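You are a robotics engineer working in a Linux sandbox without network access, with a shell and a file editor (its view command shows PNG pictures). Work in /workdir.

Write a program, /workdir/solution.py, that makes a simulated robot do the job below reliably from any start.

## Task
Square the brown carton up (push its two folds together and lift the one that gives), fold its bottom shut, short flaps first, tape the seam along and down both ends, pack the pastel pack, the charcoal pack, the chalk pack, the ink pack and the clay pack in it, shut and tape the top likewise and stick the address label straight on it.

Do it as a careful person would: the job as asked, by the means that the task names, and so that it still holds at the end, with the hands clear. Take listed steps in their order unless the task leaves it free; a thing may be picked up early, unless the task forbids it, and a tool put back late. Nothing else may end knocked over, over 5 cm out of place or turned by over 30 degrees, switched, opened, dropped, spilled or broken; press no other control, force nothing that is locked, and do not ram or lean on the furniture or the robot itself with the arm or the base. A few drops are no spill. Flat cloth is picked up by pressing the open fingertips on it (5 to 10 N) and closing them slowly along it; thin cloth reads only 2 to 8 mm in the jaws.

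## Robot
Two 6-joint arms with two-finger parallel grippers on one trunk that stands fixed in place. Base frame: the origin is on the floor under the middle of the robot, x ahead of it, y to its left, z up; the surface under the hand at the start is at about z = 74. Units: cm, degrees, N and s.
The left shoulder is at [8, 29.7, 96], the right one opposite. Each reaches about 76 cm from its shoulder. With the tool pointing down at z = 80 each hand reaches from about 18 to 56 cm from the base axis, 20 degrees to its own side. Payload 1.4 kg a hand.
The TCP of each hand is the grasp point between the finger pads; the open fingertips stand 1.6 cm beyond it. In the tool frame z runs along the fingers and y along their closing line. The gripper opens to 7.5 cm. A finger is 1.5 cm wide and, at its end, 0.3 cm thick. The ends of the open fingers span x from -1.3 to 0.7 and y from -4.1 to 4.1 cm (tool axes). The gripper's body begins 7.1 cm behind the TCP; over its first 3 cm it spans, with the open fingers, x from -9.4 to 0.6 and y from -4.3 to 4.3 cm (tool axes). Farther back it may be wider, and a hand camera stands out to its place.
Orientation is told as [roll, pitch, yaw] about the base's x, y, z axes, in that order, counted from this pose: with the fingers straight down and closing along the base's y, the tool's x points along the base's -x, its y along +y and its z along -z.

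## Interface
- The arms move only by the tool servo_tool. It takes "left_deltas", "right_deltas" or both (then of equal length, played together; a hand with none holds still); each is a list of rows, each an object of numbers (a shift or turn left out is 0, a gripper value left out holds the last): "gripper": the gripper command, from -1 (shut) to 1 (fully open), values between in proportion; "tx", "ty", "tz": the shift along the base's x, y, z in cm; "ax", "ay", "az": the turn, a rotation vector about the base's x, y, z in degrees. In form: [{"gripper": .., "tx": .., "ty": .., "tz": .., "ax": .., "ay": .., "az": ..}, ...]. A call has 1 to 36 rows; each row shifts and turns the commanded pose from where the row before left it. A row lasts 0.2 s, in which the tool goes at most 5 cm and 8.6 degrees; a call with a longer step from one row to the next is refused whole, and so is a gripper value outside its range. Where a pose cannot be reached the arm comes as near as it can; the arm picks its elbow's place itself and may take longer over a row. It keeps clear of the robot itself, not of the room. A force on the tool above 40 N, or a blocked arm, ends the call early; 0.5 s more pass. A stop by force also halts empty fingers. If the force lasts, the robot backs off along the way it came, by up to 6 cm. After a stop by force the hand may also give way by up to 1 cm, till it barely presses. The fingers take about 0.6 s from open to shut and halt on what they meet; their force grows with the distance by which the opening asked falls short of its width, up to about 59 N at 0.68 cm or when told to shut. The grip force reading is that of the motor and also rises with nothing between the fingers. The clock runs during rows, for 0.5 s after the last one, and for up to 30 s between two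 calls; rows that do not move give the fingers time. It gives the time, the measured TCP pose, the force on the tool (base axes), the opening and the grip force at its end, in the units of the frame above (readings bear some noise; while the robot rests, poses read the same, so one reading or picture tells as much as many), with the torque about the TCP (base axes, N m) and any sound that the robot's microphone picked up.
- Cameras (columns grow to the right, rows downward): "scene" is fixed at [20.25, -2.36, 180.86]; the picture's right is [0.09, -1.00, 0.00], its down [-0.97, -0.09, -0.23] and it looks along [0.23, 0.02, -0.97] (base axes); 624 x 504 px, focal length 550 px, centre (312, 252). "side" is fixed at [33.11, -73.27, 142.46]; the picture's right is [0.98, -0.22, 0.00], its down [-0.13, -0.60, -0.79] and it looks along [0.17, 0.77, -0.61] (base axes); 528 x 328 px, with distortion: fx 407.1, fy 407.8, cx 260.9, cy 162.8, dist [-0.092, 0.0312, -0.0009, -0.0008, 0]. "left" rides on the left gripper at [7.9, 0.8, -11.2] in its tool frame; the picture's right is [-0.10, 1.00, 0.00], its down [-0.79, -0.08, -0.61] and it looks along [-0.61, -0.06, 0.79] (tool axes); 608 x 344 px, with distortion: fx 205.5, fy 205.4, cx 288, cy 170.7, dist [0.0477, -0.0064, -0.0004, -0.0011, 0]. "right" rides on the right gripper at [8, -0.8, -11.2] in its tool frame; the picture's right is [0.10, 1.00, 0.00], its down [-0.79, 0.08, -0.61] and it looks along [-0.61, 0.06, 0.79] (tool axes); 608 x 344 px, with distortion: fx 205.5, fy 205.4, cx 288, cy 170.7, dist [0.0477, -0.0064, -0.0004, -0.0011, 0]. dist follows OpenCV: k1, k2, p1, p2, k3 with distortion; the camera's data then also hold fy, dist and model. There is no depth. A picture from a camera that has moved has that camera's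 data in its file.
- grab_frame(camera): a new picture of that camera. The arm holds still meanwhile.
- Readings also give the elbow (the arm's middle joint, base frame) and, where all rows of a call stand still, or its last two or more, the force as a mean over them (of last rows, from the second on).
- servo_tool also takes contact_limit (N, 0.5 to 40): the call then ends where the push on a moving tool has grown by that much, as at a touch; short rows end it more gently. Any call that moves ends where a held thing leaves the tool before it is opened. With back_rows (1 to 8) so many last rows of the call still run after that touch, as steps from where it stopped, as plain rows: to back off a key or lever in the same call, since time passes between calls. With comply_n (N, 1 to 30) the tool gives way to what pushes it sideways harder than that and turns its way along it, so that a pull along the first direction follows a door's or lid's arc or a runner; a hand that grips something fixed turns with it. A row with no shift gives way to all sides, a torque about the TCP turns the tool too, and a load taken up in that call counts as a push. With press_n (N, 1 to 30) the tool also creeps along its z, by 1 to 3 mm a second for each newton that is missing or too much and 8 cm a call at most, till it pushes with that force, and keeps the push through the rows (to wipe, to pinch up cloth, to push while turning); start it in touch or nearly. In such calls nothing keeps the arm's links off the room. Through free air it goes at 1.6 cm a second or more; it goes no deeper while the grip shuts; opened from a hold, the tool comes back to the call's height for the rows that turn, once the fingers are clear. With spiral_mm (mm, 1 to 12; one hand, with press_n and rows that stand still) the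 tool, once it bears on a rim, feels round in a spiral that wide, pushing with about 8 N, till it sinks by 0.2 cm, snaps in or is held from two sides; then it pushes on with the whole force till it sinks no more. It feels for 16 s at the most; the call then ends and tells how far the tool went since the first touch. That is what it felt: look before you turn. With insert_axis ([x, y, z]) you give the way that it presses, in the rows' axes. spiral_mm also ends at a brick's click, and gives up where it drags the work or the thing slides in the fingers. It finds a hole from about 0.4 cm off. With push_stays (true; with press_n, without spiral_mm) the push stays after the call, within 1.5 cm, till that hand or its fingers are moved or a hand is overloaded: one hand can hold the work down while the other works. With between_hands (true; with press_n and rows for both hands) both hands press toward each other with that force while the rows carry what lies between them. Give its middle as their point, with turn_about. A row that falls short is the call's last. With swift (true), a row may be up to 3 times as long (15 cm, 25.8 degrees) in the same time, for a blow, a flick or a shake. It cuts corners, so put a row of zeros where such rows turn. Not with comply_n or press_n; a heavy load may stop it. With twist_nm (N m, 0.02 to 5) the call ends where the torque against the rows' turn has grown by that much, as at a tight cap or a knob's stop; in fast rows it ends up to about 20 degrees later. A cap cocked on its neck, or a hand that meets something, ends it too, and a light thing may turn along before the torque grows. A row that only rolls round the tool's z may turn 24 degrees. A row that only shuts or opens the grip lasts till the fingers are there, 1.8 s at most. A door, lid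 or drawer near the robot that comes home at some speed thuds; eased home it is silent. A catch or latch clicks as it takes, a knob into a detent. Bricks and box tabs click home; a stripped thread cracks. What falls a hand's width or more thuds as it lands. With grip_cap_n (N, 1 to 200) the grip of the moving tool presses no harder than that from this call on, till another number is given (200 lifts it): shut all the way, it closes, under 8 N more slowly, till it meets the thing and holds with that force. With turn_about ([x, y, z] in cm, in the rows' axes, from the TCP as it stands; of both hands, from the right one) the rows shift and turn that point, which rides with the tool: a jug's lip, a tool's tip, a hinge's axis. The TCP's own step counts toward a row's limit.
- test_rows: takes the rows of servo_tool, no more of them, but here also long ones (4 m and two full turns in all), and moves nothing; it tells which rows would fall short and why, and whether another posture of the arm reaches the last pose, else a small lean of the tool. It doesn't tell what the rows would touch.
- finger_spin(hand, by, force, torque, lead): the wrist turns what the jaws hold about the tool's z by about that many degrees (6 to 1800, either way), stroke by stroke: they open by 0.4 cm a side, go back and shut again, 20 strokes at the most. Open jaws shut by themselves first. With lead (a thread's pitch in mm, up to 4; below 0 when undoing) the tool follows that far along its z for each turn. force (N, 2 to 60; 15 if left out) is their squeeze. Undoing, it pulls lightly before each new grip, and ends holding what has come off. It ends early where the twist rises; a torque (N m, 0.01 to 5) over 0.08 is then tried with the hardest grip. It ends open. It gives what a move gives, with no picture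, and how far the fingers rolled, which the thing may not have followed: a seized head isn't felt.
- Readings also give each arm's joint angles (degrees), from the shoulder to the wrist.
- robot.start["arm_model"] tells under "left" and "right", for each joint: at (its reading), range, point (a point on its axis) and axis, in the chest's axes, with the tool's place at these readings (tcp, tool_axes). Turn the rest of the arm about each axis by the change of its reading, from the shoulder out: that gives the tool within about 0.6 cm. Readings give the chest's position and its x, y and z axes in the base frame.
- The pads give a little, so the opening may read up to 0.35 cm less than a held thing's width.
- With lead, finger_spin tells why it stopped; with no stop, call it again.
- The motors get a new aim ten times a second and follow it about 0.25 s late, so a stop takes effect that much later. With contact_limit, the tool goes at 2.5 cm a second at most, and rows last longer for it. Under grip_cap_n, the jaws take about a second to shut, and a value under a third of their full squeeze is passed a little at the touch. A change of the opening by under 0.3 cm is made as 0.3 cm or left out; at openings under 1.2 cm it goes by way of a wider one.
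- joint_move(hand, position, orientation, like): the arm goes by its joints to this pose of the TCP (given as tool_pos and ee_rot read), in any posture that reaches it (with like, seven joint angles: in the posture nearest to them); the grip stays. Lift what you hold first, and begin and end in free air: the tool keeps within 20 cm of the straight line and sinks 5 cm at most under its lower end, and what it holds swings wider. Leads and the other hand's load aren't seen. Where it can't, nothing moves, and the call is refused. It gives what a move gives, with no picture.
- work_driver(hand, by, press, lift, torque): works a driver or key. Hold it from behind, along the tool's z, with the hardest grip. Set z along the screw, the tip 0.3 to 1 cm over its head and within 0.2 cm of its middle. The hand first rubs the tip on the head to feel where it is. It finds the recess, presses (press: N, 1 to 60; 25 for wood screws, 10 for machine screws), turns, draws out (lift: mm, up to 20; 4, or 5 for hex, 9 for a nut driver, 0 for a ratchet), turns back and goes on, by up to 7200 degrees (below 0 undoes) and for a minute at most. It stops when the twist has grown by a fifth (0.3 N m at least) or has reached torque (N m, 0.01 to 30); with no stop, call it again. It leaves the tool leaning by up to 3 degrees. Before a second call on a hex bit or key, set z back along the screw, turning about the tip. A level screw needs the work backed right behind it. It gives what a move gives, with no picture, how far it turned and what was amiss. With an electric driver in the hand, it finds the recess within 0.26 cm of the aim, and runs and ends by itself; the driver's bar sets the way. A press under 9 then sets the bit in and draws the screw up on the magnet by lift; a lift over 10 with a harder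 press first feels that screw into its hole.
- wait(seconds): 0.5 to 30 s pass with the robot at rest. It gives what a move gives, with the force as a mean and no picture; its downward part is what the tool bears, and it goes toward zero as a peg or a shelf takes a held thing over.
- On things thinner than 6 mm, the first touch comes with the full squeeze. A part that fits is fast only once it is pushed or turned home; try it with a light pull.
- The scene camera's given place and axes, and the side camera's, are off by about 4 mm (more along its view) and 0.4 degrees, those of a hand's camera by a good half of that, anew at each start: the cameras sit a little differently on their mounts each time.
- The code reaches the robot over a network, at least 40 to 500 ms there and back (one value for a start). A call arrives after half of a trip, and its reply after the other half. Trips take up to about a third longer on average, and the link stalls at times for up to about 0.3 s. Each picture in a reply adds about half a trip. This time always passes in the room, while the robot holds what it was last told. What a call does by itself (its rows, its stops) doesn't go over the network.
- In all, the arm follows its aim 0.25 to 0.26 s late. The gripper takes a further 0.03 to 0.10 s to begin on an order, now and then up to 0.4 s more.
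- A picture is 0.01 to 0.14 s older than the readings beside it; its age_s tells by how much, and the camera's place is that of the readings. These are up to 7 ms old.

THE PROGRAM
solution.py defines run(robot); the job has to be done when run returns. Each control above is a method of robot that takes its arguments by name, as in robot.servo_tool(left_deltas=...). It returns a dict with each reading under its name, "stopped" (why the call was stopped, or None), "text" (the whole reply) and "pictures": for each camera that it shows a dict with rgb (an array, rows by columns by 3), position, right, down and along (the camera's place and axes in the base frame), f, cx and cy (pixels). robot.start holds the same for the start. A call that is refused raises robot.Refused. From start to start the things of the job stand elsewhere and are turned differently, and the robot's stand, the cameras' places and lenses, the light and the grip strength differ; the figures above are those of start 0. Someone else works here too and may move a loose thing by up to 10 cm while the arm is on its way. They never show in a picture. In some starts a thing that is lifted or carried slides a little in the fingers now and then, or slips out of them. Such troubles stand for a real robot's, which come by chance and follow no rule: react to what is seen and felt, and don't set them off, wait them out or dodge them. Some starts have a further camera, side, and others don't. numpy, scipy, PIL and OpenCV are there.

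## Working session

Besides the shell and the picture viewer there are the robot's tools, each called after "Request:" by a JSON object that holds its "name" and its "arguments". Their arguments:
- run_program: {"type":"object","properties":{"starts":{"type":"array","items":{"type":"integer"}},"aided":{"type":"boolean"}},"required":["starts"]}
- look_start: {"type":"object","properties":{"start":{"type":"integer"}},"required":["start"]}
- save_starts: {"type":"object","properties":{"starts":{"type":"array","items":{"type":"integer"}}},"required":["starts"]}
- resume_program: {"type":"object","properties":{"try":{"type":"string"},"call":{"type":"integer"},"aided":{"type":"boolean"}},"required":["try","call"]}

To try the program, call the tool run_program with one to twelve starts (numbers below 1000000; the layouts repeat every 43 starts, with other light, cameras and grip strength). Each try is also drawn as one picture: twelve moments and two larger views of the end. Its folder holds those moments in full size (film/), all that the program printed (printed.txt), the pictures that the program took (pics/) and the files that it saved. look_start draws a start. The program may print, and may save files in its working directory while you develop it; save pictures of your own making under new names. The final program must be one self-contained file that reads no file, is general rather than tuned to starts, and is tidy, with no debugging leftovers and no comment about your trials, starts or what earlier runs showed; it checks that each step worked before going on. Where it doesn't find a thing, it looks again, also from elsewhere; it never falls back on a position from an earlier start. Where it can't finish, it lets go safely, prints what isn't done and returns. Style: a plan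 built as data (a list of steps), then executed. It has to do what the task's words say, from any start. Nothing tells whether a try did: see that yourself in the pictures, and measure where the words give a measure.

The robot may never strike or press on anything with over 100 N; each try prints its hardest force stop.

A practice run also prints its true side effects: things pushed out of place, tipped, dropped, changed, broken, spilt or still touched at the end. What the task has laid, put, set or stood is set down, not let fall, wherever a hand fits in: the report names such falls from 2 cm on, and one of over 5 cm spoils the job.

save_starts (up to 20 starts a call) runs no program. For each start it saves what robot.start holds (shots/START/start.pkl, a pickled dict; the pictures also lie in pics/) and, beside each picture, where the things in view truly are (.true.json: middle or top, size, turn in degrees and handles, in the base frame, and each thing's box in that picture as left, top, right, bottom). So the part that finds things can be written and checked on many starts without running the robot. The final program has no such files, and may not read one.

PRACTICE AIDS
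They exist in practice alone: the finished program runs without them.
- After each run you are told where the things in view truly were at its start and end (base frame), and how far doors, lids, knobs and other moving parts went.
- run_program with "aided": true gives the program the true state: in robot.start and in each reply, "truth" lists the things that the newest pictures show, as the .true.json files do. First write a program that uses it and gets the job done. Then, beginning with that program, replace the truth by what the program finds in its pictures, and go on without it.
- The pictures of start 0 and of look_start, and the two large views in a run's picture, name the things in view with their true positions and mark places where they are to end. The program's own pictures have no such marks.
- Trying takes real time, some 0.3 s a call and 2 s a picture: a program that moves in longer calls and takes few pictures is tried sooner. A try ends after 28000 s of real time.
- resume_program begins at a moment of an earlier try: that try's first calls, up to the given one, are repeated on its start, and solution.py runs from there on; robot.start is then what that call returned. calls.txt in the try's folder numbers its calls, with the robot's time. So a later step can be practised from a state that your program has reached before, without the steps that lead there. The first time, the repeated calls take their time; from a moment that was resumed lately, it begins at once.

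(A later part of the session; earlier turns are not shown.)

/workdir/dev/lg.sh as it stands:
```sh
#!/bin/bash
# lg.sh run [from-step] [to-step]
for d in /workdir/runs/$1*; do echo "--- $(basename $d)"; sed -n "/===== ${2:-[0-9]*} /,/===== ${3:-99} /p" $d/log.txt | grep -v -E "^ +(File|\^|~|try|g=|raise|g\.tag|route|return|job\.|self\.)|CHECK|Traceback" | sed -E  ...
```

Request:
{"name": "run_program", "arguments": {"starts": [1,2,3,7,11,13,22,30], "aided": true}}

```text
start 1: the program ran to its end; ended at 386 s after 185 calls; force stops 0; side effects: none; picture: runs/118_start1/film.png
truly, at the start (base frame, cm): brown carton middle [36.3, 5.3, 74.2], turned -88.0 degrees; pastel pack middle [41.8, 23.8, 75.2], turned -161.0 degrees; brown carton inside top [31.8, 5.2, 81.8], turned -88.0 degrees; charcoal pack middle [30.2, 28.5, 75.1], turned -49.0 degrees; chalk pack middle [58.7, 2.9, 75.4], turned -140.0 degrees; ink pack middle [55.4, 37.0, 76.0], turned 120.0 degrees; clay pack middle [51.9, 22.9, 75.2], turned -14.0 degrees; address label middle [65.6, -23.7, 81.5], turned -78.0 degrees; brown carton back bottom flap middle [27.8, -9.9, 75.1], turned to 0.0 degrees (shut 90.0, open 0.0); brown carton front bottom flap middle [27.4, 5.0, 74.2], turned to 0.0 degrees (shut 90.0, open 0.0); brown carton back wall middle [36.7, -9.7, 75.1], turned to 178.0 degrees (shut 90.0, open 0.0); brown carton left bottom flap middle [27.7, 8.6, 74.8], turned to 0.0 degrees (shut 90.0, open 0.0); brown carton left wall middle [36.2, 8.8, 74.8], turned to 2.0 degrees (shut 90.0, open 0.0); brown carton left top flap middle [44.7, 9.1, 74.8], turned to 0.0 degrees (shut 90.0, open 0.0); brown carton back top flap middle [45.6, -9.4, 75.1], turned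 to 0.0 degrees (shut 90.0, open 0.0); brown carton front top flap middle [45.2, 5.6, 74.2], turned to 0.0 degrees (shut 90.0, open 0.0)
truly, at the end (base frame, cm): brown carton middle [48.7, 0.9, 86.6], turned 107.0 degrees; pastel pack middle [41.8, 23.8, 75.2], turned -161.0 degrees; brown carton inside top [41.4, -1.3, 91.1], turned 107.0 degrees; charcoal pack middle [30.2, 28.5, 75.1], turned -49.0 degrees; chalk pack middle [57.7, 11.5, 75.4], turned -139.0 degrees; ink pack middle [55.4, 37.0, 76.0], turned 120.0 degrees; clay pack middle [51.9, 22.9, 75.2], turned -14.0 degrees; address label middle [65.6, -23.7, 81.5], turned -78.0 degrees; brown carton back bottom flap middle [34.0, -3.8, 95.5], turned to -1.2 degrees (shut 90.0, open 0.0); brown carton back wall middle [34.1, -3.8, 86.6], turned to 89.2 degrees (shut 90.0, open 0.0); brown carton right bottom flap middle [39.3, 5.6, 90.9], turned to 96.4 degrees (shut 90.0, open 0.0); brown carton right wall middle [38.1, 9.2, 86.6], turned to 90.8 degrees (shut 90.0, open 0.0); brown carton right top flap middle [38.1, 9.2, 78.2], turned to 0.4 degrees (shut 90.0, open 0.0); brown carton back top flap middle [34.2, -3.8, 77.8], turned to 1.0 degrees (shut 90.0, open 0.0); red tape gun middle [34.7, -35.8, 76.9], turned 33.0 degrees; brown carton front bottom flap middle [46.8, 0.3, 95.0], turned to 31.9 degrees (shut 90.0, open 0.0)
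truly, parts that move: brown carton back bottom flap turns from 90 (shut) to 0 (open) degrees: 0 at the start, -2.2 to 4.4 on the way, -1.2 at the end; brown carton front bottom flap turns from 90 (shut) to 0 (open) degrees: 0 at the start, -15.3 to 64.3 on the way, 31.9 at the end; brown carton back wall turns from 90 (shut) to 0 (open) degrees: 178 at the start, 45 to 178 on the way, 89.2 at the end; brown carton left bottom flap turns from 90 (shut) to 0 (open) degrees: 0 at the start, 0 to 162.8 on the way, 93.3 at the end; brown carton left wall turns from 90 (shut) to 0 (open) degrees: 2 at the start, 2 to 135 on the way, 90.8 at the end; brown carton left top flap turns from 90 (shut) to 0 (open) degrees: 0 at the start, 0 to 0.2 on the way, 0.2 at the end; brown carton back top flap turns from 90 (shut) to 0 (open) degrees: 0 at the start, -0.4 to 1.4 on the way, 1 at the end; brown carton front top flap turns from 90 (shut) to 0 (open) degrees: 0 at the start, 0 to 1.8 on the way, 1.4 at the end

start 2: the program ran to its end; ended at 405 s after 232 calls; force stops 0; side effects: parcel is still touched; parcel does not stay where it was left; picture: runs/118_start2/film.png
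truly, at the start (base frame, cm): brown carton middle [35.4, 7.2, 74.2], turned -86.0 degrees; pastel pack middle [27.0, 27.7, 75.2], turned -130.0 degrees; brown carton inside top [30.9, 7.0, 81.8], turned -86.0 degrees; charcoal pack middle [26.5, 37.1, 75.1], turned -88.0 degrees; chalk pack middle [54.3, 11.7, 75.4], turned -12.0 degrees; ink pack middle [40.9, 32.5, 76.0], turned 134.0 degrees; clay pack middle [53.9, 24.5, 75.2], turned 114.0 degrees; address label middle [60.7, -26.3, 81.5], turned -79.0 degrees; brown carton back bottom flap middle [27.4, -8.3, 75.1], turned to 0.0 degrees (shut 90.0, open 0.0); brown carton back wall middle [36.3, -7.7, 75.1], turned to 178.0 degrees (shut 90.0, open 0.0); brown carton front bottom flap middle [26.5, 6.7, 74.2], turned to 0.0 degrees (shut 90.0, open 0.0); brown carton right wall middle [36.5, -11.2, 74.4], turned to 2.0 degrees (shut 90.0, open 0.0); brown carton left bottom flap middle [26.7, 10.2, 74.8], turned to 0.0 degrees (shut 90.0, open 0.0); brown carton left wall middle [35.1, 10.8, 74.8], turned to 2.0 degrees (shut 90.0, open 0.0); brown carton back top flap middle [45.2, -7.2, 75.1], turned to 0.0 degrees (shut 90.0, open 0.0); brown carton left top flap middle [43.6, 11.3, 74.8], turned to 0.0 degrees (shut 90.0, open 0.0)
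truly, at the end (base frame, cm): brown carton middle [42.4, 15.5, 78.9], turned -92.0 degrees; pastel pack middle [27.0, 27.7, 75.2], turned -130.0 degrees; brown carton inside top [37.8, 12.4, 85.9], turned -92.0 degrees; charcoal pack middle [26.5, 37.1, 75.1], turned -88.0 degrees; chalk pack middle [57.0, 15.8, 75.4], turned -15.0 degrees; ink pack middle [40.9, 32.5, 76.0], turned 134.0 degrees; clay pack middle [53.9, 24.5, 75.2], turned 114.0 degrees; address label middle [60.7, -26.3, 81.5], turned -79.0 degrees; brown carton left wall middle [42.5, 17.9, 84.0], turned to 25.5 degrees (shut 90.0, open 0.0); brown carton left top flap middle [51.0, 17.6, 84.1], turned to -1.1 degrees (shut 90.0, open 0.0); brown carton back wall middle [41.8, 0.4, 79.3], turned to 154.5 degrees (shut 90.0, open 0.0); brown carton left bottom flap middle [34.0, 18.2, 84.0], turned to -0.3 degrees (shut 90.0, open 0.0); brown carton right wall middle [41.7, -2.0, 74.2], turned to 25.5 degrees (shut 90.0, open 0.0); brown carton front top flap middle [51.3, 15.2, 79.0], turned to 1.3 degrees (shut 90.0, open 0.0); brown carton back top flap middle [50.7, 0.0, 79.3], turned to -0.5 degrees (shut 90.0, open 0.0); brown carton front bottom flap middle [33.5, 15.8, 79.0], turned to 1.1 degrees (shut 90.0, open 0.0)
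truly, parts that move: brown carton back bottom flap turns from 90 (shut) to 0 (open) degrees: 0 at the start, 0 to 0 on the way, -0 at the end; brown carton back wall turns from 90 (shut) to 0 (open) degrees: 178 at the start, 90.3 to 178 on the way, 154.5 at the end; brown carton front bottom flap turns from 90 (shut) to 0 (open) degrees: 0 at the start, 0 to 1.9 on the way, 1.1 at the end; brown carton right wall turns from 90 (shut) to 0 (open) degrees: 2 at the start, 2 to 89.7 on the way, 25.5 at the end; brown carton left bottom flap turns from 90 (shut) to 0 (open) degrees: 0 at the start, -0.3 to 0.1 on the way, -0.3 at the end; brown carton left wall turns from 90 (shut) to 0 (open) degrees: 2 at the start, 2 to 89.7 on the way, 25.5 at the end; brown carton back top flap turns from 90 (shut) to 0 (open) degrees: 0 at the start, -0.8 to 0 on the way, -0.5 at the end; brown carton left top flap turns from 90 (shut) to 0 (open) degrees: 0 at the start, -1.5 to 0.7 on the way, -1.1 at the end

start 3: the program ran to its end; ended at 181 s after 81 calls; force stops 0; side effects: none; picture: runs/118_start3/film.png
truly, at the start (base frame, cm): brown carton middle [30.1, 4.7, 74.2], turned -68.0 degrees; pastel pack middle [26.0, 25.1, 75.2], turned -119.0 degrees; brown carton inside top [26.0, 3.1, 81.8], turned -68.0 degrees; charcoal pack middle [29.6, 36.9, 75.1], turned -156.0 degrees; chalk pack middle [45.2, 37.4, 75.4], turned -96.0 degrees; ink pack middle [60.6, 21.0, 76.0], turned 173.0 degrees; clay pack middle [48.9, 24.6, 75.2], turned -21.0 degrees; address label middle [60.8, -21.1, 81.5], turned -123.0 degrees; brown carton front bottom flap middle [21.9, 1.4, 74.2], turned to 0.0 degrees (shut 90.0, open 0.0); brown carton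 back bottom flap middle [27.5, -12.5, 75.1], turned to 0.0 degrees (shut 90.0, open 0.0); brown carton left bottom flap middle [20.9, 4.8, 74.8], turned to 0.0 degrees (shut 90.0, open 0.0); brown carton back wall middle [35.7, -9.2, 75.1], turned to 178.0 degrees (shut 90.0, open 0.0); brown carton left wall middle [28.8, 8.0, 74.8], turned to 2.0 degrees (shut 90.0, open 0.0); brown carton right bottom flap middle [29.2, -15.6, 74.4], turned to -0.0 degrees (shut 90.0, open 0.0); brown carton right wall middle [37.1, -12.4, 74.4], turned to 2.0 degrees (shut 90.0, open 0.0); brown carton front top flap middle [38.4, 8.1, 74.2], turned to 0.0 degrees (shut 90.0, open 0.0)
truly, at the end (base frame, cm): brown carton middle [30.1, 4.7, 74.2], turned -68.0 degrees; pastel pack middle [26.0, 25.1, 75.2], turned -119.0 degrees; brown carton inside top [26.0, 3.1, 81.8], turned -68.0 degrees; charcoal pack middle [29.6, 36.9, 75.1], turned -156.0 degrees; chalk pack middle [45.2, 37.4, 75.4], turned -96.0 degrees; ink pack middle [60.6, 21.0, 76.0], turned 173.0 degrees; clay pack middle [48.9, 24.6, 75.2], turned -21.0 degrees; address label middle [60.8, -21.1, 81.5], turned -123.0 degrees; brown carton left wall middle [28.8, 8.0, 74.8], turned to 2.0 degrees (shut 90.0, open 0.0); brown carton right wall middle [37.1, -12.4, 74.4], turned to 2.0 degrees (shut 90.0, open 0.0); brown carton left top flap middle [36.7, 11.2, 74.8], turned to 0.0 degrees (shut 90.0, open 0.0); brown carton right top flap middle [44.9, -9.2, 74.4], turned to -0.0 degrees (shut 90.0, open 0.0); brown carton back wall middle [35.7, -9.2, 75.1], turned to 178.0 degrees (shut 90.0, open 0.0); brown carton back top flap middle [44.0, -5.8, 75.1], turned to 0.0 degrees (shut 90.0, open 0.0); brown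 carton front top flap middle [38.4, 8.1, 74.2], turned to 0.0 degrees (shut 90.0, open 0.0); brown carton left bottom flap middle [20.9, 4.8, 74.8], turned to 0.0 degrees (shut 90.0, open 0.0)
truly, parts that move: brown carton front bottom flap turns from 90 (shut) to 0 (open) degrees: 0 at the start, 0 to 0 on the way, 0 at the end; brown carton back bottom flap turns from 90 (shut) to 0 (open) degrees: 0 at the start, 0 to 0 on the way, 0 at the end; brown carton left bottom flap turns from 90 (shut) to 0 (open) degrees: 0 at the start, 0 to 0 on the way, 0 at the end; brown carton back wall turns from 90 (shut) to 0 (open) degrees: 178 at the start, 178 to 178 on the way, 178 at the end; brown carton left wall turns from 90 (shut) to 0 (open) degrees: 2 at the start, 2 to 2 on the way, 2 at the end; brown carton right bottom flap turns from 90 (shut) to 0 (open) degrees: -0 at the start, -0 to -0 on the way, -0 at the end; brown carton right wall turns from 90 (shut) to 0 (open) degrees: 2 at the start, 2 to 2 on the way, 2 at the end; brown carton front top flap turns from 90 (shut) to 0 (open) degrees: 0 at the start, 0 to 0 on the way, 0 at the end

start 7: the program ran to its end; ended at 95 s after 47 calls; force stops 0; side effects: none; picture: runs/118_start7/film.png
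truly, at the start (base frame, cm): brown carton middle [39.1, 5.5, 74.2], turned -94.0 degrees; pastel pack middle [32.9, 24.0, 75.2], turned 72.0 degrees; brown carton inside top [34.7, 5.8, 81.8], turned -94.0 degrees; charcoal pack middle [49.1, 24.5, 75.1], turned -175.0 degrees; chalk pack middle [62.3, 28.7, 75.4], turned -6.0 degrees; ink pack middle [41.4, 35.8, 76.0], turned -29.0 degrees; clay pack middle [61.5, 14.7, 75.2], turned -25.0 degrees; address label middle [63.0, -21.6, 81.5], turned -92.0 degrees; brown carton back bottom flap middle [29.1, -8.8, 75.1], turned to 0.0 degrees (shut 90.0, open 0.0); brown carton left bottom flap middle [30.9, 9.6, 74.8], turned to 0.0 degrees (shut 90.0, open 0.0); brown carton right bottom flap middle [29.2, -12.4, 74.4], turned to -0.0 degrees (shut 90.0, open 0.0); brown carton front bottom flap middle [30.2, 6.1, 74.2], turned to 0.0 degrees (shut 90.0, open 0.0); brown carton back wall middle [38.0, -9.5, 75.1], turned to 178.0 degrees (shut 90.0, open 0.0); brown carton left wall middle [39.4, 9.0, 74.8], turned to 2.0 degrees (shut 90.0, open 0.0); brown carton right wall middle [37.7, -13.0, 74.4], turned to 2.0 degrees (shut 90.0, open 0.0); brown carton left top flap middle [47.8, 8.3, 74.8], turned to 0.0 degrees (shut 90.0, open 0.0)
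truly, at the end (base frame, cm): brown carton middle [39.1, 5.5, 74.2], turned -94.0 degrees; pastel pack middle [32.9, 24.0, 75.2], turned 72.0 degrees; brown carton inside top [34.7, 5.8, 81.8], turned -94.0 degrees; charcoal pack middle [49.1, 24.5, 75.1], turned -175.0 degrees; chalk pack middle [62.3, 28.7, 75.4], turned -6.0 degrees; ink pack middle [41.4, 35.8, 76.0], turned -29.0 degrees; clay pack middle [61.5, 14.7, 75.2], turned -25.0 degrees; address label middle [63.0, -21.6, 81.5], turned -92.0 degrees; brown carton left bottom flap middle [30.9, 9.6, 74.8], turned to 0.0 degrees (shut 90.0, open 0.0); brown carton front bottom flap middle [30.2, 6.1, 74.2], turned to 0.0 degrees (shut 90.0, open 0.0); brown carton back bottom flap middle [29.1, -8.8, 75.1], turned to 0.0 degrees (shut 90.0, open 0.0); brown carton right bottom flap middle [29.2, -12.4, 74.4], turned to -0.0 degrees (shut 90.0, open 0.0); brown carton left wall middle [39.4, 9.0, 74.8], turned to 2.0 degrees (shut 90.0, open 0.0); brown carton back wall middle [38.0, -9.5, 75.1], turned to 178.0 degrees (shut 90.0, open 0.0); brown carton right wall middle [37.7, -13.0, 74.4], turned to 2.0 degrees (shut 90.0, open 0.0); yellow t-shirt middle [48.1, -52.9, 77.2], its own corners (two of the hem, then the upper outer ends) [[48.9, -64.4, 74.2], [51.4, -50.5, 74.1], [43.4, -51.8, 74.1], [50.9, -56.8, 76.3]], the middle of its top edge [47.0, -60.9, 77.8], 20% lying open
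truly, parts that move: brown carton back bottom flap turns from 90 (shut) to 0 (open) degrees: 0 at the start, 0 to 0 on the way, 0 at the end; brown carton left bottom flap turns from 90 (shut) to 0 (open) degrees: 0 at the start, 0 to 0 on the way, 0 at the end; brown carton right bottom flap turns from 90 (shut) to 0 (open) degrees: -0 at the start, -0 to -0 on the way, -0 at the end; brown carton front bottom flap turns from 90 (shut) to 0 (open) degrees: 0 at the start, 0 to 0 on the way, 0 at the end; brown carton back wall turns from 90 (shut) to 0 (open) degrees: 178 at the start, 178 to 178 on the way, 178 at the end; brown carton left wall turns from 90 (shut) to 0 (open) degrees: 2 at the start, 2 to 2 on the way, 2 at the end; brown carton right wall turns from 90 (shut) to 0 (open) degrees: 2 at the start, 2 to 2 on the way, 2 at the end; brown carton left top flap turns from 90 (shut) to 0 (open) degrees: 0 at the start, 0 to 0 on the way, 0 at the end

start 11: the program ran to its end; ended at 426 s after 201 calls; force stops 0; side effects: parcel back bottom is still touched; picture: runs/118_start11/film.png
truly, at the start (base frame, cm): brown carton middle [38.4, 6.7, 74.2], turned -86.0 degrees; pastel pack middle [31.5, 28.0, 75.2], turned -15.0 degrees; brown carton inside top [33.9, 6.3, 81.8], turned -86.0 degrees; charcoal pack middle [62.4, 36.3, 75.1], turned -53.0 degrees; chalk pack middle [42.4, 31.6, 75.4], turned -114.0 degrees; ink pack middle [37.9, 42.0, 76.0], turned 98.0 degrees; clay pack middle [58.3, 21.2, 75.2], turned -64.0 degrees; address label middle [73.9, -13.1, 81.5], turned -82.0 degrees; brown carton front bottom flap middle [29.5, 6.0, 74.2], turned to 0.0 degrees (shut 90.0, open 0.0); brown carton back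 bottom flap middle [30.7, -9.0, 75.1], turned to 0.0 degrees (shut 90.0, open 0.0); brown carton left bottom flap middle [29.6, 9.5, 74.8], turned to 0.0 degrees (shut 90.0, open 0.0); brown carton left wall middle [38.1, 10.2, 74.8], turned to 2.0 degrees (shut 90.0, open 0.0); brown carton back wall middle [39.5, -8.3, 75.1], turned to 178.0 degrees (shut 90.0, open 0.0); brown carton front top flap middle [47.2, 7.4, 74.2], turned to 0.0 degrees (shut 90.0, open 0.0); brown carton left top flap middle [46.6, 10.8, 74.8], turned to 0.0 degrees (shut 90.0, open 0.0); brown carton back top flap middle [48.4, -7.6, 75.1], turned to 0.0 degrees (shut 90.0, open 0.0)
truly, at the end (base frame, cm): brown carton middle [48.8, 5.0, 87.2], turned 104.0 degrees; pastel pack middle [31.5, 28.0, 75.2], turned -15.0 degrees; brown carton inside top [41.2, 3.2, 91.4], turned 104.0 degrees; charcoal pack middle [62.4, 36.3, 75.1], turned -53.0 degrees; chalk pack middle [42.4, 31.6, 75.4], turned -114.0 degrees; ink pack middle [37.9, 42.0, 76.0], turned 98.0 degrees; clay pack middle [58.3, 21.2, 75.2], turned -64.0 degrees; address label middle [73.9, -13.1, 81.5], turned -82.0 degrees; brown carton back bottom flap middle [33.6, 1.3, 95.6], turned to -0.6 degrees (shut 90.0, open 0.0); brown carton left bottom flap middle [43.0, -4.0, 90.9], turned to 100.6 degrees (shut 90.0, open 0.0); brown carton front bottom flap middle [46.5, 4.5, 95.3], turned to 34.1 degrees (shut 90.0, open 0.0); brown carton back wall middle [33.9, 1.4, 86.7], turned to 90.1 degrees (shut 90.0, open 0.0); brown carton left wall middle [44.0, -7.7, 87.0], turned to 89.9 degrees (shut 90.0, open 0.0); brown carton right bottom flap middle [39.4, 10.4, 90.9], turned to 99.8 degrees (shut 90.0, open 0.0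); brown carton right wall middle [38.7, 14.1, 86.9], turned to 89.9 degrees (shut 90.0, open 0.0); brown carton left top flap middle [44.3, -7.6, 78.5], turned to 0.2 degrees (shut 90.0, open 0.0)
truly, parts that move: brown carton front bottom flap turns from 90 (shut) to 0 (open) degrees: 0 at the start, -15.4 to 69.3 on the way, 34.1 at the end; brown carton back bottom flap turns from 90 (shut) to 0 (open) degrees: 0 at the start, -3 to 4.5 on the way, -0.6 at the end; brown carton left bottom flap turns from 90 (shut) to 0 (open) degrees: 0 at the start, 0 to 168.1 on the way, 100.6 at the end; brown carton left wall turns from 90 (shut) to 0 (open) degrees: 2 at the start, 2 to 135 on the way, 89.9 at the end; brown carton back wall turns from 90 (shut) to 0 (open) degrees: 178 at the start, 45 to 178 on the way, 90.1 at the end; brown carton front top flap turns from 90 (shut) to 0 (open) degrees: 0 at the start, 0 to 2.2 on the way, 2.2 at the end; brown carton left top flap turns from 90 (shut) to 0 (open) degrees: 0 at the start, 0 to 0.2 on the way, 0.2 at the end; brown carton back top flap turns from 90 (shut) to 0 (open) degrees: 0 at the start, 0 to 3.9 on the way, 0.8 at the end

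start 13: the program ran to its end; ended at 370 s after 205 calls; force stops 0; side effects: parcel back bottom is still touched; picture: runs/118_start13/film.png
truly, at the start (base frame, cm): brown carton middle [40.5, 5.5, 74.2], turned -90.0 degrees; pastel pack middle [34.0, 27.6, 75.2], turned -73.0 degrees; brown carton inside top [36.0, 5.5, 81.8], turned -90.0 degrees; charcoal pack middle [39.7, 39.9, 75.1], turned -93.0 degrees; chalk pack middle [44.9, 21.3, 75.4], turned 89.0 degrees; ink pack middle [49.2, 31.2, 76.0], turned 94.0 degrees; clay pack middle [61.4, 36.4, 75.2], turned -88.0 degrees; address label middle [64.5, -21.0, 81.5], turned -90.0 degrees; brown carton back bottom flap middle [31.6, -9.5, 75.1], turned to 0.0 degrees (shut 90.0, open 0.0); brown carton front bottom flap middle [31.6, 5.5, 74.2], turned to 0.0 degrees (shut 90.0, open 0.0); brown carton left bottom flap middle [32.0, 9.0, 74.8], turned to 0.0 degrees (shut 90.0, open 0.0); brown carton back wall middle [40.5, -9.5, 75.1], turned to 178.0 degrees (shut 90.0, open 0.0); brown carton left wall middle [40.5, 9.0, 74.8], turned to 2.0 degrees (shut 90.0, open 0.0); brown carton back top flap middle [49.4, -9.5, 75.1], turned to 0.0 degrees (shut 90.0, open 0.0); brown carton front top flap middle [49.4, 5.5, 74.2], turned to 0.0 degrees (shut 90.0, open 0.0); brown carton left top flap middle [49.0, 9.0, 74.8], turned to 0.0 degrees (shut 90.0, open 0.0)
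truly, at the end (base frame, cm): brown carton middle [46.6, 0.2, 86.7], turned 107.0 degrees; pastel pack middle [34.0, 27.6, 75.2], turned -73.0 degrees; brown carton inside top [39.2, -2.0, 91.1], turned 107.0 degrees; charcoal pack middle [39.7, 39.9, 75.1], turned -93.0 degrees; chalk pack middle [44.9, 21.3, 75.4], turned 89.0 degrees; ink pack middle [49.2, 31.2, 76.0], turned 94.0 degrees; clay pack middle [61.4, 36.4, 75.2], turned -88.0 degrees; address label middle [64.5, -21.0, 81.5], turned -90.0 degrees; brown carton back bottom flap middle [31.7, -3.7, 95.5], turned to -0.3 degrees (shut 90.0, open 0.0); brown carton left bottom flap middle [41.4, -8.8, 90.8], turned to 99.0 degrees (shut 90.0, open 0.0); brown carton front bottom flap middle [44.1, -0.5, 94.6], turned to 42.4 degrees (shut 90.0, open 0.0); brown carton right bottom flap middle [36.9, 5.3, 90.9], turned to 96.6 degrees (shut 90.0, open 0.0); brown carton back wall middle [31.7, -3.7, 86.7], turned to 92.3 degrees (shut 90.0, open 0.0); brown carton left wall middle [42.3, -12.5, 86.7], turned to 87.7 degrees (shut 90.0, open 0.0); brown carton right wall middle [35.9, 9.0, 86.7], turned to 87.7 degrees (shut 90.0, open 0.0); brown carton left top flap middle [42.4, -12.4, 78.2], turned to 0.2 degrees (shut 90.0, open 0.0)
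truly, parts that move: brown carton back bottom flap turns from 90 (shut) to 0 (open) degrees: 0 at the start, -1.2 to 4 on the way, -0.3 at the end; brown carton front bottom flap turns from 90 (shut) to 0 (open) degrees: 0 at the start, -14 to 65.2 on the way, 42.4 at the end; brown carton left bottom flap turns from 90 (shut) to 0 (open) degrees: 0 at the start, 0 to 167.5 on the way, 99 at the end; brown carton back wall turns from 90 (shut) to 0 (open) degrees: 178 at the start, 45 to 178 on the way, 92.3 at the end; brown carton left wall turns from 90 (shut) to 0 (open) degrees: 2 at the start, 2 to 135 on the way, 87.7 at the end; brown carton back top flap turns from 90 (shut) to 0 (open) degrees: 0 at the start, 0 to 1.5 on the way, 0.3 at the end; brown carton front top flap turns from 90 (shut) to 0 (open) degrees: 0 at the start, -0.3 to 2.2 on the way, -0.3 at the end; brown carton left top flap turns from 90 (shut) to 0 (open) degrees: 0 at the start, 0 to 0.2 on the way, 0.2 at the end

start 22: the program ran to its end; ended at 1251 s after 857 calls; force stops 0; side effects: parcel right top is still touched; picture: runs/118_start22/film.png
truly, at the start (base frame, cm): brown carton middle [35.5, 5.5, 74.2], turned -90.0 degrees; pastel pack middle [24.1, 23.5, 75.2], turned 131.0 degrees; brown carton inside top [31.0, 5.5, 81.8], turned -90.0 degrees; charcoal pack middle [53.8, 21.8, 75.1], turned -26.0 degrees; chalk pack middle [35.7, 27.8, 75.4], turned 88.0 degrees; ink pack middle [48.2, 38.8, 76.0], turned 148.0 degrees; clay pack middle [52.0, 4.6, 75.2], turned 174.0 degrees; address label middle [59.5, -21.0, 81.5], turned -90.0 degrees; red tape gun middle [37.4, -29.6, 76.9], turned 2.0 degrees; yellow t-shirt middle [43.1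, -52.8, 77.2], its own corners (two of the hem, then the upper outer ends) [[43.9, -64.4, 74.2], [46.4, -50.5, 74.1], [38.4, -51.8, 74.1], [45.9, -56.8, 76.3]], the middle of its top edge [42.1, -60.8, 77.8], 20% lying open; brown carton left bottom flap middle [27.0, 9.0, 74.8], turned to 0.0 degrees (shut 90.0, open 0.0); brown carton left wall middle [35.5, 9.0, 74.8], turned to 2.0 degrees (shut 90.0, open 0.0); brown carton front bottom flap middle [26.6, 5.5, 74.2], turned to 0.0 degrees (shut 90.0, open 0.0); brown carton left top flap middle [44.0, 9.0, 74.8], turned to 0.0 degrees (shut 90.0, open 0.0); brown carton front top flap middle [44.4, 5.5, 74.2], turned to 0.0 degrees (shut 90.0, open 0.0); brown carton right bottom flap middle [27.0, -13.0, 74.4], turned to -0.0 degrees (shut 90.0, open 0.0)
truly, at the end (base frame, cm): brown carton middle [37.4, -7.2, 79.2], turned 152.0 degrees; address label middle [59.5, -21.0, 81.5], turned -90.0 degrees; brown carton right top flap middle [34.2, 3.3, 83.2], turned to 100.5 degrees (shut 90.0, open 0.0); brown carton left wall middle [50.6, -5.5, 79.2], turned to 87.5 degrees (shut 90.0, open 0.0); brown carton right wall middle [30.8, 4.9, 79.2], turned to 87.5 degrees (shut 90.0, open 0.0); brown carton left top flap middle [47.2, -3.9, 83.3], turned to 99.8 degrees (shut 90.0, open 0.0); brown carton left bottom flap middle [47.2, -3.9, 74.5], turned to 89.7 degrees (shut 90.0, open 0.0); brown carton back top flap middle [42.2, 3.3, 84.3], turned to 90.5 degrees (shut 90.0, open 0.0); brown carton front top flap middle [39.2, -3.9, 84.3], turned to 90.4 degrees (shut 90.0, open 0.0); brown carton back wall middle [44.0, 6.6, 79.2], turned to 92.5 degrees (shut 90.0, open 0.0); brown carton front bottom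 flap middle [39.2, -3.9, 74.2], turned to 90.0 degrees (shut 90.0, open 0.0); label feeder middle [62.1, -21.0, 77.7], turned -90.0 degrees; carton leaflet middle [73.9, 12.0, 87.3], turned -90.0 degrees; red tape gun middle [33.0, -35.9, 76.9], turned 33.0 degrees
truly, parts that move: brown carton left bottom flap turns from 90 (shut) to 0 (open) degrees: 0 at the start, 0 to 167.6 on the way, 89.7 at the end; brown carton left wall turns from 90 (shut) to 0 (open) degrees: 2 at the start, 2 to 135 on the way, 87.5 at the end; brown carton front bottom flap turns from 90 (shut) to 0 (open) degrees: 0 at the start, -15.3 to 90.8 on the way, 90 at the end; brown carton left top flap turns from 90 (shut) to 0 (open) degrees: 0 at the start, -2.2 to 168.6 on the way, 99.8 at the end; brown carton front top flap turns from 90 (shut) to 0 (open) degrees: 0 at the start, -0.8 to 90.6 on the way, 90.4 at the end; brown carton right bottom flap turns from 90 (shut) to 0 (open) degrees: -0 at the start, -3.1 to 164.8 on the way, 89.7 at the end; brown carton right wall turns from 90 (shut) to 0 (open) degrees: 2 at the start, 2 to 92.5 on the way, 87.5 at the end; brown carton back bottom flap turns from 90 (shut) to 0 (open) degrees: 0 at the start, -0.5 to 90.5 on the way, 90 at the end

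start 30: the program ran to its end; ended at 190 s after 107 calls; force stops 0; side effects: chalk pack is still touched; picture: runs/118_start30/film.png
truly, at the start (base frame, cm): brown carton middle [40.5, 5.5, 74.2], turned -90.0 degrees; pastel pack middle [59.8, 5.3, 75.2], turned 150.0 degrees; brown carton inside top [36.0, 5.5, 81.8], turned -90.0 degrees; charcoal pack middle [28.2, 28.2, 75.1], turned 174.0 degrees; chalk pack middle [43.8, 20.9, 75.4], turned 81.0 degrees; ink pack middle [38.2, 38.3, 76.0], turned -44.0 degrees; clay pack middle [58.9, 18.1, 75.2], turned -85.0 degrees; address label middle [64.5, -21.0, 81.5], turned -90.0 degrees; brown carton left bottom flap middle [32.0, 9.0, 74.8], turned to 0.0 degrees (shut 90.0, open 0.0); red tape gun middle [42.4, -29.6, 76.9], turned 2.0 degrees; brown carton left wall middle [40.5, 9.0, 74.8], turned to 2.0 degrees (shut 90.0, open 0.0); brown carton front bottom flap middle [31.6, 5.5, 74.2], turned to 0.0 degrees (shut 90.0, open 0.0); yellow t-shirt middle [48.1, -52.8, 77.2], its own corners (two of the hem, then the upper outer ends) [[48.9, -64.4, 74.2], [51.4, -50.5, 74.1], [43.4, -51.8, 74.1], [50.9, -56.8, 76.3]], the middle of its top edge [47.1, -60.8, 77.8], 20% lying open; brown carton left top flap middle [49.0, 9.0, 74.8], turned to 0.0 degrees (shut 90.0, open 0.0); brown carton front top flap middle [49.4, 5.5, 74.2], turned to 0.0 degrees (shut 90.0, open 0.0); brown carton right bottom flap middle [32.0, -13.0, 74.4], turned to -0.0 degrees (shut 90.0, open 0.0)
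truly, at the end (base frame, cm): brown carton middle [41.9, 9.9, 74.2], turned -93.0 degrees; pastel pack middle [63.3, 11.4, 75.2], turned 151.0 degrees; brown carton inside top [37.5, 10.1, 81.8], turned -93.0 degrees; charcoal pack middle [28.2, 28.2, 75.1], turned 174.0 degrees; chalk pack middle [44.1, 23.6, 75.4], turned 90.0 degrees; ink pack middle [38.2, 38.3, 76.0], turned -44.0 degrees; clay pack middle [58.9, 18.1, 75.2], turned -85.0 degrees; address label middle [64.5, -21.0, 81.5], turned -90.0 degrees; brown carton right bottom flap middle [32.6, -8.2, 74.4], turned to -0.0 degrees (shut 90.0, open 0.0); brown carton left wall middle [42.1, 13.4, 74.8], turned to 2.0 degrees (shut 90.0, open 0.0); brown carton left bottom flap middle [33.6, 13.8, 74.8], turned to 0.0 degrees (shut 90.0, open 0.0); brown carton back wall middle [41.2, -5.0, 75.1], turned to 178.0 degrees (shut 90.0, open 0.0); brown carton back bottom flap middle [32.4, -4.6, 75.1], turned to 0.0 degrees (shut 90.0, open 0.0); brown carton left top flap middle [50.6, 13.1, 74.8], turned to 0.0 degrees (shut 90.0, open 0.0); brown carton front bottom flap middle [33.1, 10.3, 74.2], turned to 0.0 degrees (shut 90.0, open 0.0); red tape gun middle [35.8, -35.0, 76.9], turned 40.0 degrees
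truly, parts that move: brown carton left bottom flap turns from 90 (shut) to 0 (open) degrees: 0 at the start, 0 to 0 on the way, 0 at the end; brown carton left wall turns from 90 (shut) to 0 (open) degrees: 2 at the start, 2 to 2 on the way, 2 at the end; brown carton front bottom flap turns from 90 (shut) to 0 (open) degrees: 0 at the start, 0 to 0 on the way, 0 at the end; brown carton left top flap turns from 90 (shut) to 0 (open) degrees: 0 at the start, 0 to 0 on the way, 0 at the end; brown carton front top flap turns from 90 (shut) to 0 (open) degrees: 0 at the start, 0 to 0 on the way, 0 at the end; brown carton right bottom flap turns from 90 (shut) to 0 (open) degrees: -0 at the start, -0 to -0 on the way, -0 at the end; brown carton back bottom flap turns from 90 (shut) to 0 (open) degrees: 0 at the start, 0 to 0 on the way, 0 at the end; brown carton right wall turns from 90 (shut) to 0 (open) degrees: 2 at the start, 2 to 2 on the way, 2 at the end
```

```bash
cd /workdir; for s in 1 2 3 7 11 13 22 30; do echo "## $s"; awk '/^=====/{st=$2} /TROUBLE/{print st, $0; getline; print "     ",$0} /!!/{print st,$0}' runs/118_start$s/log.txt | cut -c1-190; done
```

```text
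## 1
9 TROUBLE [175] Failed fold:162 > finish:147
      Could not fold the bottom's far long flap: the fingers slid off the far flap
9 TROUBLE [182] Failed fold:159 > hold_flap:35 > travel:263 > route:27 > route:240
      Could not fold the bottom's far long flap: the right arm cannot reach [ 37. -15. 102.]
9 TROUBLE [185] Failed fold:159 > hold_flap:35 > travel:263 > route:27 > route:240
      the right arm cannot reach [ 37. -15. 102.]
## 2
5 TROUBLE [107] Failed square:180 > set_creases:168
      Could not square the carton up: the carton got away while its creases were bent
5 TROUBLE [167] Failed square:185
      Could not square the carton up: neither fold gave
5 TROUBLE [232] Failed square:185
      neither fold gave
## 3
5    !! [60] ["left hand out of reach, approached as far as the arm can: row 4 (row 4: the arm would meet the robot's body; short by 0.3 cm and 0.0 degrees)"]
5 TROUBLE [60] Failed square:174 > reach_folds:41 > follow:203 > play:188
      Could not square the carton up: the move was stopped: out of reach
5    !! [71] ["left hand out of reach, approached as far as the arm can: row 3 (row 3: the arm would meet the robot's body; short by 0.3 cm and 0.0 degrees)"]
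5 TROUBLE [71] Failed square:174 > reach_folds:41 > follow:203 > play:188
      Could not square the carton up: the move was stopped: out of reach
5    !! [81] ["left hand out of reach, approached as far as the arm can: row 5 (row 5: the arm would meet the robot's body; short by 0.4 cm and 0.0 degrees)"]
5 TROUBLE [81] Failed square:174 > reach_folds:41 > follow:203 > play:188
      the move was stopped: out of reach
## 7
0    !! [1] ["left hand out of reach, approached as far as the arm can: row 7 (row 7: the arm would meet the robot's body; short by 0.4 cm and 1.0 degrees)"]
0 TROUBLE [1] Failed survey:214 > park:62 > travel:272 > play:188
      Could not look round: the move was stopped: out of reach
0    !! [4] ['left hand out of reach, approached as far as the arm can: row 3 (row 3: joint 4 at its end (1 is at the shoulder); short by 1.4 cm and 6.0 degrees)']
1 TROUBLE [27] Failed calibrate:196
      Could not learn where the left hand is: the left hand's pictures do not agree with the scene camera's
1 TROUBLE [47] Failed calibrate:196
      the left hand's pictures do not agree with the scene camera's
## 11
9 TROUBLE [163] Failed fold:162 > finish:147
      Could not fold the bottom's far long flap: the fingers slid off the far flap
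9 TROUBLE [182] Failed fold:162 > finish:147
      Could not fold the bottom's far long flap: the fingers slid off the far flap
9 TROUBLE [201] Failed fold:162 > finish:147
      the fingers slid off the far flap
## 13
9 TROUBLE [167] Failed fold:162 > finish:147
      Could not fold the bottom's far long flap: the fingers slid off the far flap
9 TROUBLE [186] Failed fold:162 > finish:147
      Could not fold the bottom's far long flap: the fingers slid off the far flap
9 TROUBLE [205] Failed fold:162 > finish:147
      the fingers slid off the far flap
## 22
27    !! [841] ["left hand out of reach, approached as far as the arm can: row 1 (row 1: the arm would meet the robot's body; short by 0.4 cm and 0.0 degrees)"]
27 TROUBLE [841] Failed steer:266 > take:230 > settle:220 > shift:209 > line:206 > follow:203 > play:188
      Could not turn the top to the label: the move was stopped: out of reach
27    !! [843] ["left hand out of reach, approached as far as the arm can: row 1 (row 1: the arm would meet the robot's body; short by 1.6 cm and 0.0 degrees)"]
27    !! [848] ["left hand out of reach, approached as far as the arm can: row 17 (row 17: the arm would meet the robot's body; short by 1.9 cm and 2.0 degrees)"]
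27 TROUBLE [848] Failed steer:266 > take:225 > travel:272 > play:188
      Could not turn the top to the label: the move was stopped: out of reach
27    !! [857] ["left hand out of reach, approached as far as the arm can: row 2 (row 2: the arm would meet the robot's body; short by 1.8 cm and 0.0 degrees)"]
27 TROUBLE [857] Failed steer:266 > take:230 > settle:220 > shift:209 > line:206 > follow:203 > play:188
      the move was stopped: out of reach
## 30
5 TROUBLE [85] Failed square:174 > reach_folds:45
      Could not square the carton up: a fingertip found no room beside its fold
5 TROUBLE [96] Failed square:174 > reach_folds:45
      Could not square the carton up: a fingertip found no room beside its fold
5 TROUBLE [107] Failed square:174 > reach_folds:45
      a fingertip found no room beside its fold
```

```bash
cd /workdir; for s in 1 11 13 22; do W=150 dev/lg.sh 118_start$s 9 10 | grep -v "^CHECK" | head -$([ $s = 22 ] && echo 32 || echo 12); done; W=150 dev/lg.sh 099_start10 9 9 | head -20
```

```text
--- 118_start1
===== 9 fold the bottom's far long flap
[167 t354] far 23 20 4.4 0.6 8.3 0.0 -1.0 | c [39.6 -1.5 86.7] yaw 109 bb3 fb23 lb93 rb96
[169 t356] far 30 32 4.4 0.7 9.0 0.5 -1.6 | c [38.8 -1.7 86.7] yaw 109 bb4 fb33 lb93 rb96
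[171 t358] far 42 64 6.2 0.6 9.1 0.8 -1.4 | c [42.6 -0.8 87.2] yaw 108 fb32 lb93 rb96
[173 t361] far 74 98 11.1 2.6 6.9 0.4 0.7 | c [41.9 -1.2 86.8] yaw 107 fb32 lb93 rb100
TROUBLE [175] Failed fold:162 > finish:147
Could not fold the bottom's far long flap: the fingers slid off the far flap
===== 9 fold the bottom's far long flap
[182 t380] seek carton [40.9 -1.2 106.5 90.8] err [-0.5 0.3 -0.5] fb32 rb96
TROUBLE [182] Failed fold:159 > hold_flap:35 > travel:263 > route:27 > route:240
Could not fold the bottom's far long flap: the right arm cannot reach [37. -15. 102.]
--- 118_start11
===== 9 fold the bottom's far long flap
[157 t331] far 23 18 4.9 -0.1 8.3 0.0 -1.0 | c [36.4 3.4 86.9] yaw 109 bb3 bt4 fb22 lb101 rb100
[159 t333] far 28 35 5.1 0.1 9.2 0.3 -1.2 | c [36.1 3.4 87. ] yaw 109 bb4 fb40 lb101 rb100
[161 t335] far 45 72 7.6 0.4 8.8 0.5 -0.4 | c [39.3 3.5 86.9] yaw 107 bb-3 fb32 lb101 rb100
TROUBLE [163] Failed fold:162 > finish:147
Could not fold the bottom's far long flap: the fingers slid off the far flap
===== 9 fold the bottom's far long flap
[170 t354] seek carton [39.5 3.3 104.7 89.6] err [0.4 0.2 -0.3] fb32 rb100
[172 t362] seek carton [39.4 3.4 105.6 90.3] err [0.3 0.2 0.6] fb32 lb101 rb100
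[176 t368] hold right 0.2 | c [39.1 3.2 86.6] yaw 105 fb32 lb101 rb100
[180 t379] far 42 80 8.3 0.7 8.3 0.0 0.9 | c [41.2 3.6 87. ] yaw 105 fb34 lb101 rb100
--- 118_start13
===== 9 fold the bottom's far long flap
[159 t287] far 23 23 4.7 0.6 8.3 0.0 -0.8 | c [37.4 -1.5 86.8] yaw 108 bb3 fb24 lb99 rb97
[161 t288] far 33 35 4.8 0.6 8.7 0.4 -1.2 | c [37. -1.6 86.8] yaw 108 bb4 fb36 lb99 rb97
[163 t289] far 45 55 5.1 0.6 8.8 0.7 -1.3 | c [36.9 -1.6 86.8] yaw 108 bb4 fb56 lb99 rb97
[165 t291] far 65 89 8.9 1.2 7.9 0.8 -0.3 | c [38.9 -1.2 86.8] yaw 107 fb41 lb99 rb97
TROUBLE [167] Failed fold:162 > finish:147
Could not fold the bottom's far long flap: the fingers slid off the far flap
===== 9 fold the bottom's far long flap
[174 t308] seek carton [38.4 -0.7 106.5 88.4] err [-0.6 0.5 0.5] fb41 lb99 rb97
[176 t315] seek carton [38.4 -0.7 106.7 88.3] err [-0.6 0.4 0.7] fb41 lb99 rb97
[180 t320] hold right 0.2 | c [38.4 -1.6 86.6] yaw 106 fb41 lb99 rb97
--- 118_start22
===== 9 fold the bottom's far long flap
[166 t301] far 23 22 5.0 0.0 8.3 0.0 -0.8 | c [37.7 -1.2 86.8] yaw 107 bb3 fb22 lb99 rb98
[168 t302] far 32 40 5.1 0.0 8.7 0.3 -1.0 | c [37.4 -1.2 86.8] yaw 107 bb4 fb40 lb99 rb98
[170 t304] far 50 59 5.3 0.1 8.2 0.4 -1.1 | c [37.4 -1.2 86.8] yaw 107 bb4 fb57 lb99 rb98
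[172 t306] far 69 87 7.2 0.6 7.5 0.5 -0.7 | c [38. -1. 86.8] yaw 107 ft3 lb99 rb98
[174 t307] far 94 91 5.5 0.1 5.7 -0.4 -0.6 | c [38. -1. 86.8] yaw 107 fb91 ft3 lb99 rb98
[177 t314] bent [90.9 5.2 -0. ] | c [38. -1. 86.8] yaw 106 fb91 ft3 lb99 rb98
===== 10 fold the bottom's near long flap
--- 099_start10*sed: can't read /workdir/runs/099_start10*/log.txt: No such file or directory
```

```bash
cd /workdir; diff <(sed -n '/^class Bender/,/^def fold(/p' parts_101/p6_flaps.py) <(sed -n '/^class Bender/,/^def fold(/p' parts/p6_flaps.py) | grep '^<' | cut -c1-200; grep -l "===== 9" runs/09[89]*/log.txt runs/10*/log.txt; for r in 100_start39 102_start10; do W=150 dev/lg.sh $r 9 10 | grep -E "far|near|bent" | grep -v ===; done; for r in 112_start10 113_start10 114_start10; do W=150 dev/lg.sh $r 23 24 | grep -E "^---|far|near|bent"| grep -v ===; done;  W=150 dev/lg.sh 118_start22 23 24 | grep -E "far|near|bent"| grep -v ===
```

```text
<     # How far to bend, the first force, the angle by which the flap may run ahead, the fingertips' distance from the crease
<     # at first and at last, how far beyond that they may be aimed, and by what angle the push gets steeper than the flap.
<     WAYS = {"left": (153, 6, 6, (5.8, 5.8), 1.4, 0), "right": (153, 6, 6, (5.8, 5.8), 1.4, 0),
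<             "far": (60, 9, 0, (5.7, 4.3), 0.5, 20), "near": (72, 9, 0, (5.5, 5.2), 0.7, 0)}
<         self.until, self.force, self.lead, self.radii, self.farthest, self.steeper = self.WAYS[name]
<         return np.interp(angle, (25, 70), self.radii)
<         point = self.hinge + self.drift + self.aside * self.edge
<         return bearing(self.hand, spot, point, rotation, force * self.flap(angle + 90 + np.interp(angle, (48, 70, 90), (0, self.steeper, 0))))
<     def feel(self, goal):
<         arm = self.job.spot(self.hand, self.contact(goal)[1]) + 0.3 * self.flap(goal + 90) - self.hinge - self.drift
<         steps = [(self.angle, 0), (self.angle + 15, 0.6 * force), (self.angle + 25, force)]
<             self.angle, reach, astray = self.feel(goal)
<             dbg(job, self.name, round(goal), round(self.angle), reach, astray, force, self.farther, self.drift @ self.out, *["truth"] * (not self.short))
<             if not 2.8 < reach < 7.7:
<             self.farther = np.clip(self.farther + 0.4 * (self.radius(self.angle) - reach), -1.2, self.farthest)
<             self.aside = np.clip(self.aside - 0.5 * astray, -1.5, 1.5) * self.short
<             steps = [(min(self.angle + 10, self.until + 5), force)]
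<         """Holds the bent flap till its crease has set, a long one pressed flat, and lets it spring back."""
<         if bent and not self.short:
<             job.line(self.hand, self.aim(90, 12), speed=1.2)
<             bent = abs(job.spot(self.hand, FACE)[2] - job.crease - LID) < 1.5
<             job.flaps[self.name] = 50
<         dbg(job, "bent", vec(*self.feel(self.angle)), "truth")
<         if not bent:
<             raise Failed(f"the {self.name} flap did not bend far enough")
runs/098_start39/log.txt
runs/099_start39/log.txt
runs/101_start10/log.txt
runs/102_start10/log.txt
[157 t301] far 23 23 5.2 0.5 8.3 0.0 -0.8 | c [38.7 -0.6 86.7] yaw 106 bb4 fb20 lb91 rb97
[159 t302] far 33 44 5.3 0.3 8.3 0.3 -0.8 | c [38.6 -0.7 86.7] yaw 107 bb4 fb42 lb91 rb97
[161 t304] far 54 64 5.6 0.3 7.0 0.4 -0.9 | c [38.6 -0.7 86.7] yaw 107 bb5 fb60 lb91 rb97
[163 t305] far 74 80 5.9 0.1 5.8 0.4 -0.8 | c [38.8 -0.6 86.8] yaw 106 bb3 fb77 lb91 rb97
[167 t314] bent [94.9 6.4 0.3] | c [38.9 -0.5 86.8] yaw 106 lb91 rb97
--- 112_start10
[604 t993] far 23 34 4.8 1.1 8.3 0.0 0.1 | c [39.1 3.2 79.4] yaw 89 bt39 lt100 rt99
[606 t994] far 44 70 7.1 0.6 7.0 0.4 0.2 | c [39.2 3.2 79.2] yaw 89 bt30 lt100 rt99
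[608 t996] far 75 88 7.0 0.8 3.9 -0.3 0.0 | c [39.2 3.2 79.2] yaw 89 bt30 lt100 rt99
[612 t1005] bent [109.4 9. 1.8] | c [40. 3.2 79.2] yaw 88 bt58 lt100 rt99
--- 113_start10
[604 t994] far 23 31 4.8 0.9 8.3 0.0 0.3 | c [39.3 3.1 79.3] yaw 89 bt30 lt100 rt99
[606 t996] far 41 54 5.0 1.0 7.4 0.3 0.2 | c [39.2 3.2 79.3] yaw 89 bt49 lt100 rt99
[608 t997] far 64 69 4.9 0.9 5.8 0.6 0.1 | c [39.2 3.2 79.2] yaw 89 bt63 lt100 rt99
[610 t999] far 75 77 5.0 0.8 5.2 0.9 0.0 | c [39.2 3.2 79.2] yaw 89 bt73 lt100 rt99
[614 t1008] bent [110. 10. 2.3] | c [39.3 3.2 79.2] yaw 89 bt75 lt100 rt104
the far flap would not lie flat
--- 114_start10
[604 t994] far 23 31 4.8 0.9 8.3 0.0 0.3 | c [39.3 3.2 79.3] yaw 89 bt31 lt100 rt99
[606 t996] far 41 59 5.3 0.9 7.7 0.3 0.2 | c [39.2 3.2 79.2] yaw 89 bt56 lt100 rt99
[608 t997] far 69 86 6.7 0.5 5.9 0.4 0.1 | c [39.3 3.2 79.2] yaw 89 bt82 lt100 rt99
[610 t999] far 94 90 5.1 0.1 4.2 -0.2 0.0 | c [39.3 3.2 79.2] yaw 89 bt83 lt100 rt99
[613 t1006] bent [89.9 4.8 0.1] | c [39.3 3.2 79.2] yaw 89 bt83 lt100 rt99
[622 t928] far 23 31 4.9 0.4 8.3 0.0 0.2 | c [38.9 -0.8 79.2] yaw 91 bt26 lt100 rt99
[624 t929] far 41 39 4.9 0.4 7.7 0.3 0.2 | c [38.9 -0.8 79.2] yaw 91 bt34 lt100 rt99
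[626 t931] far 49 58 5.1 0.5 8.2 0.6 0.2 | c [38.9 -0.8 79.2] yaw 91 bt54 lt100 rt99
[628 t932] far 68 77 5.7 0.4 7.6 0.7 0.1 | c [38.9 -0.8 79.2] yaw 91 bt80 lt100 rt99
[630 t934] far 87 92 6.6 0.6 6.9 0.5 -0.0 | c [38.9 -0.8 79.2] yaw 91 bt90 lt100 rt99
[633 t941] bent [92.7 6.3 0.5] | c [38.9 -0.8 79.2] yaw 91 bt90 lt100 rt99
```

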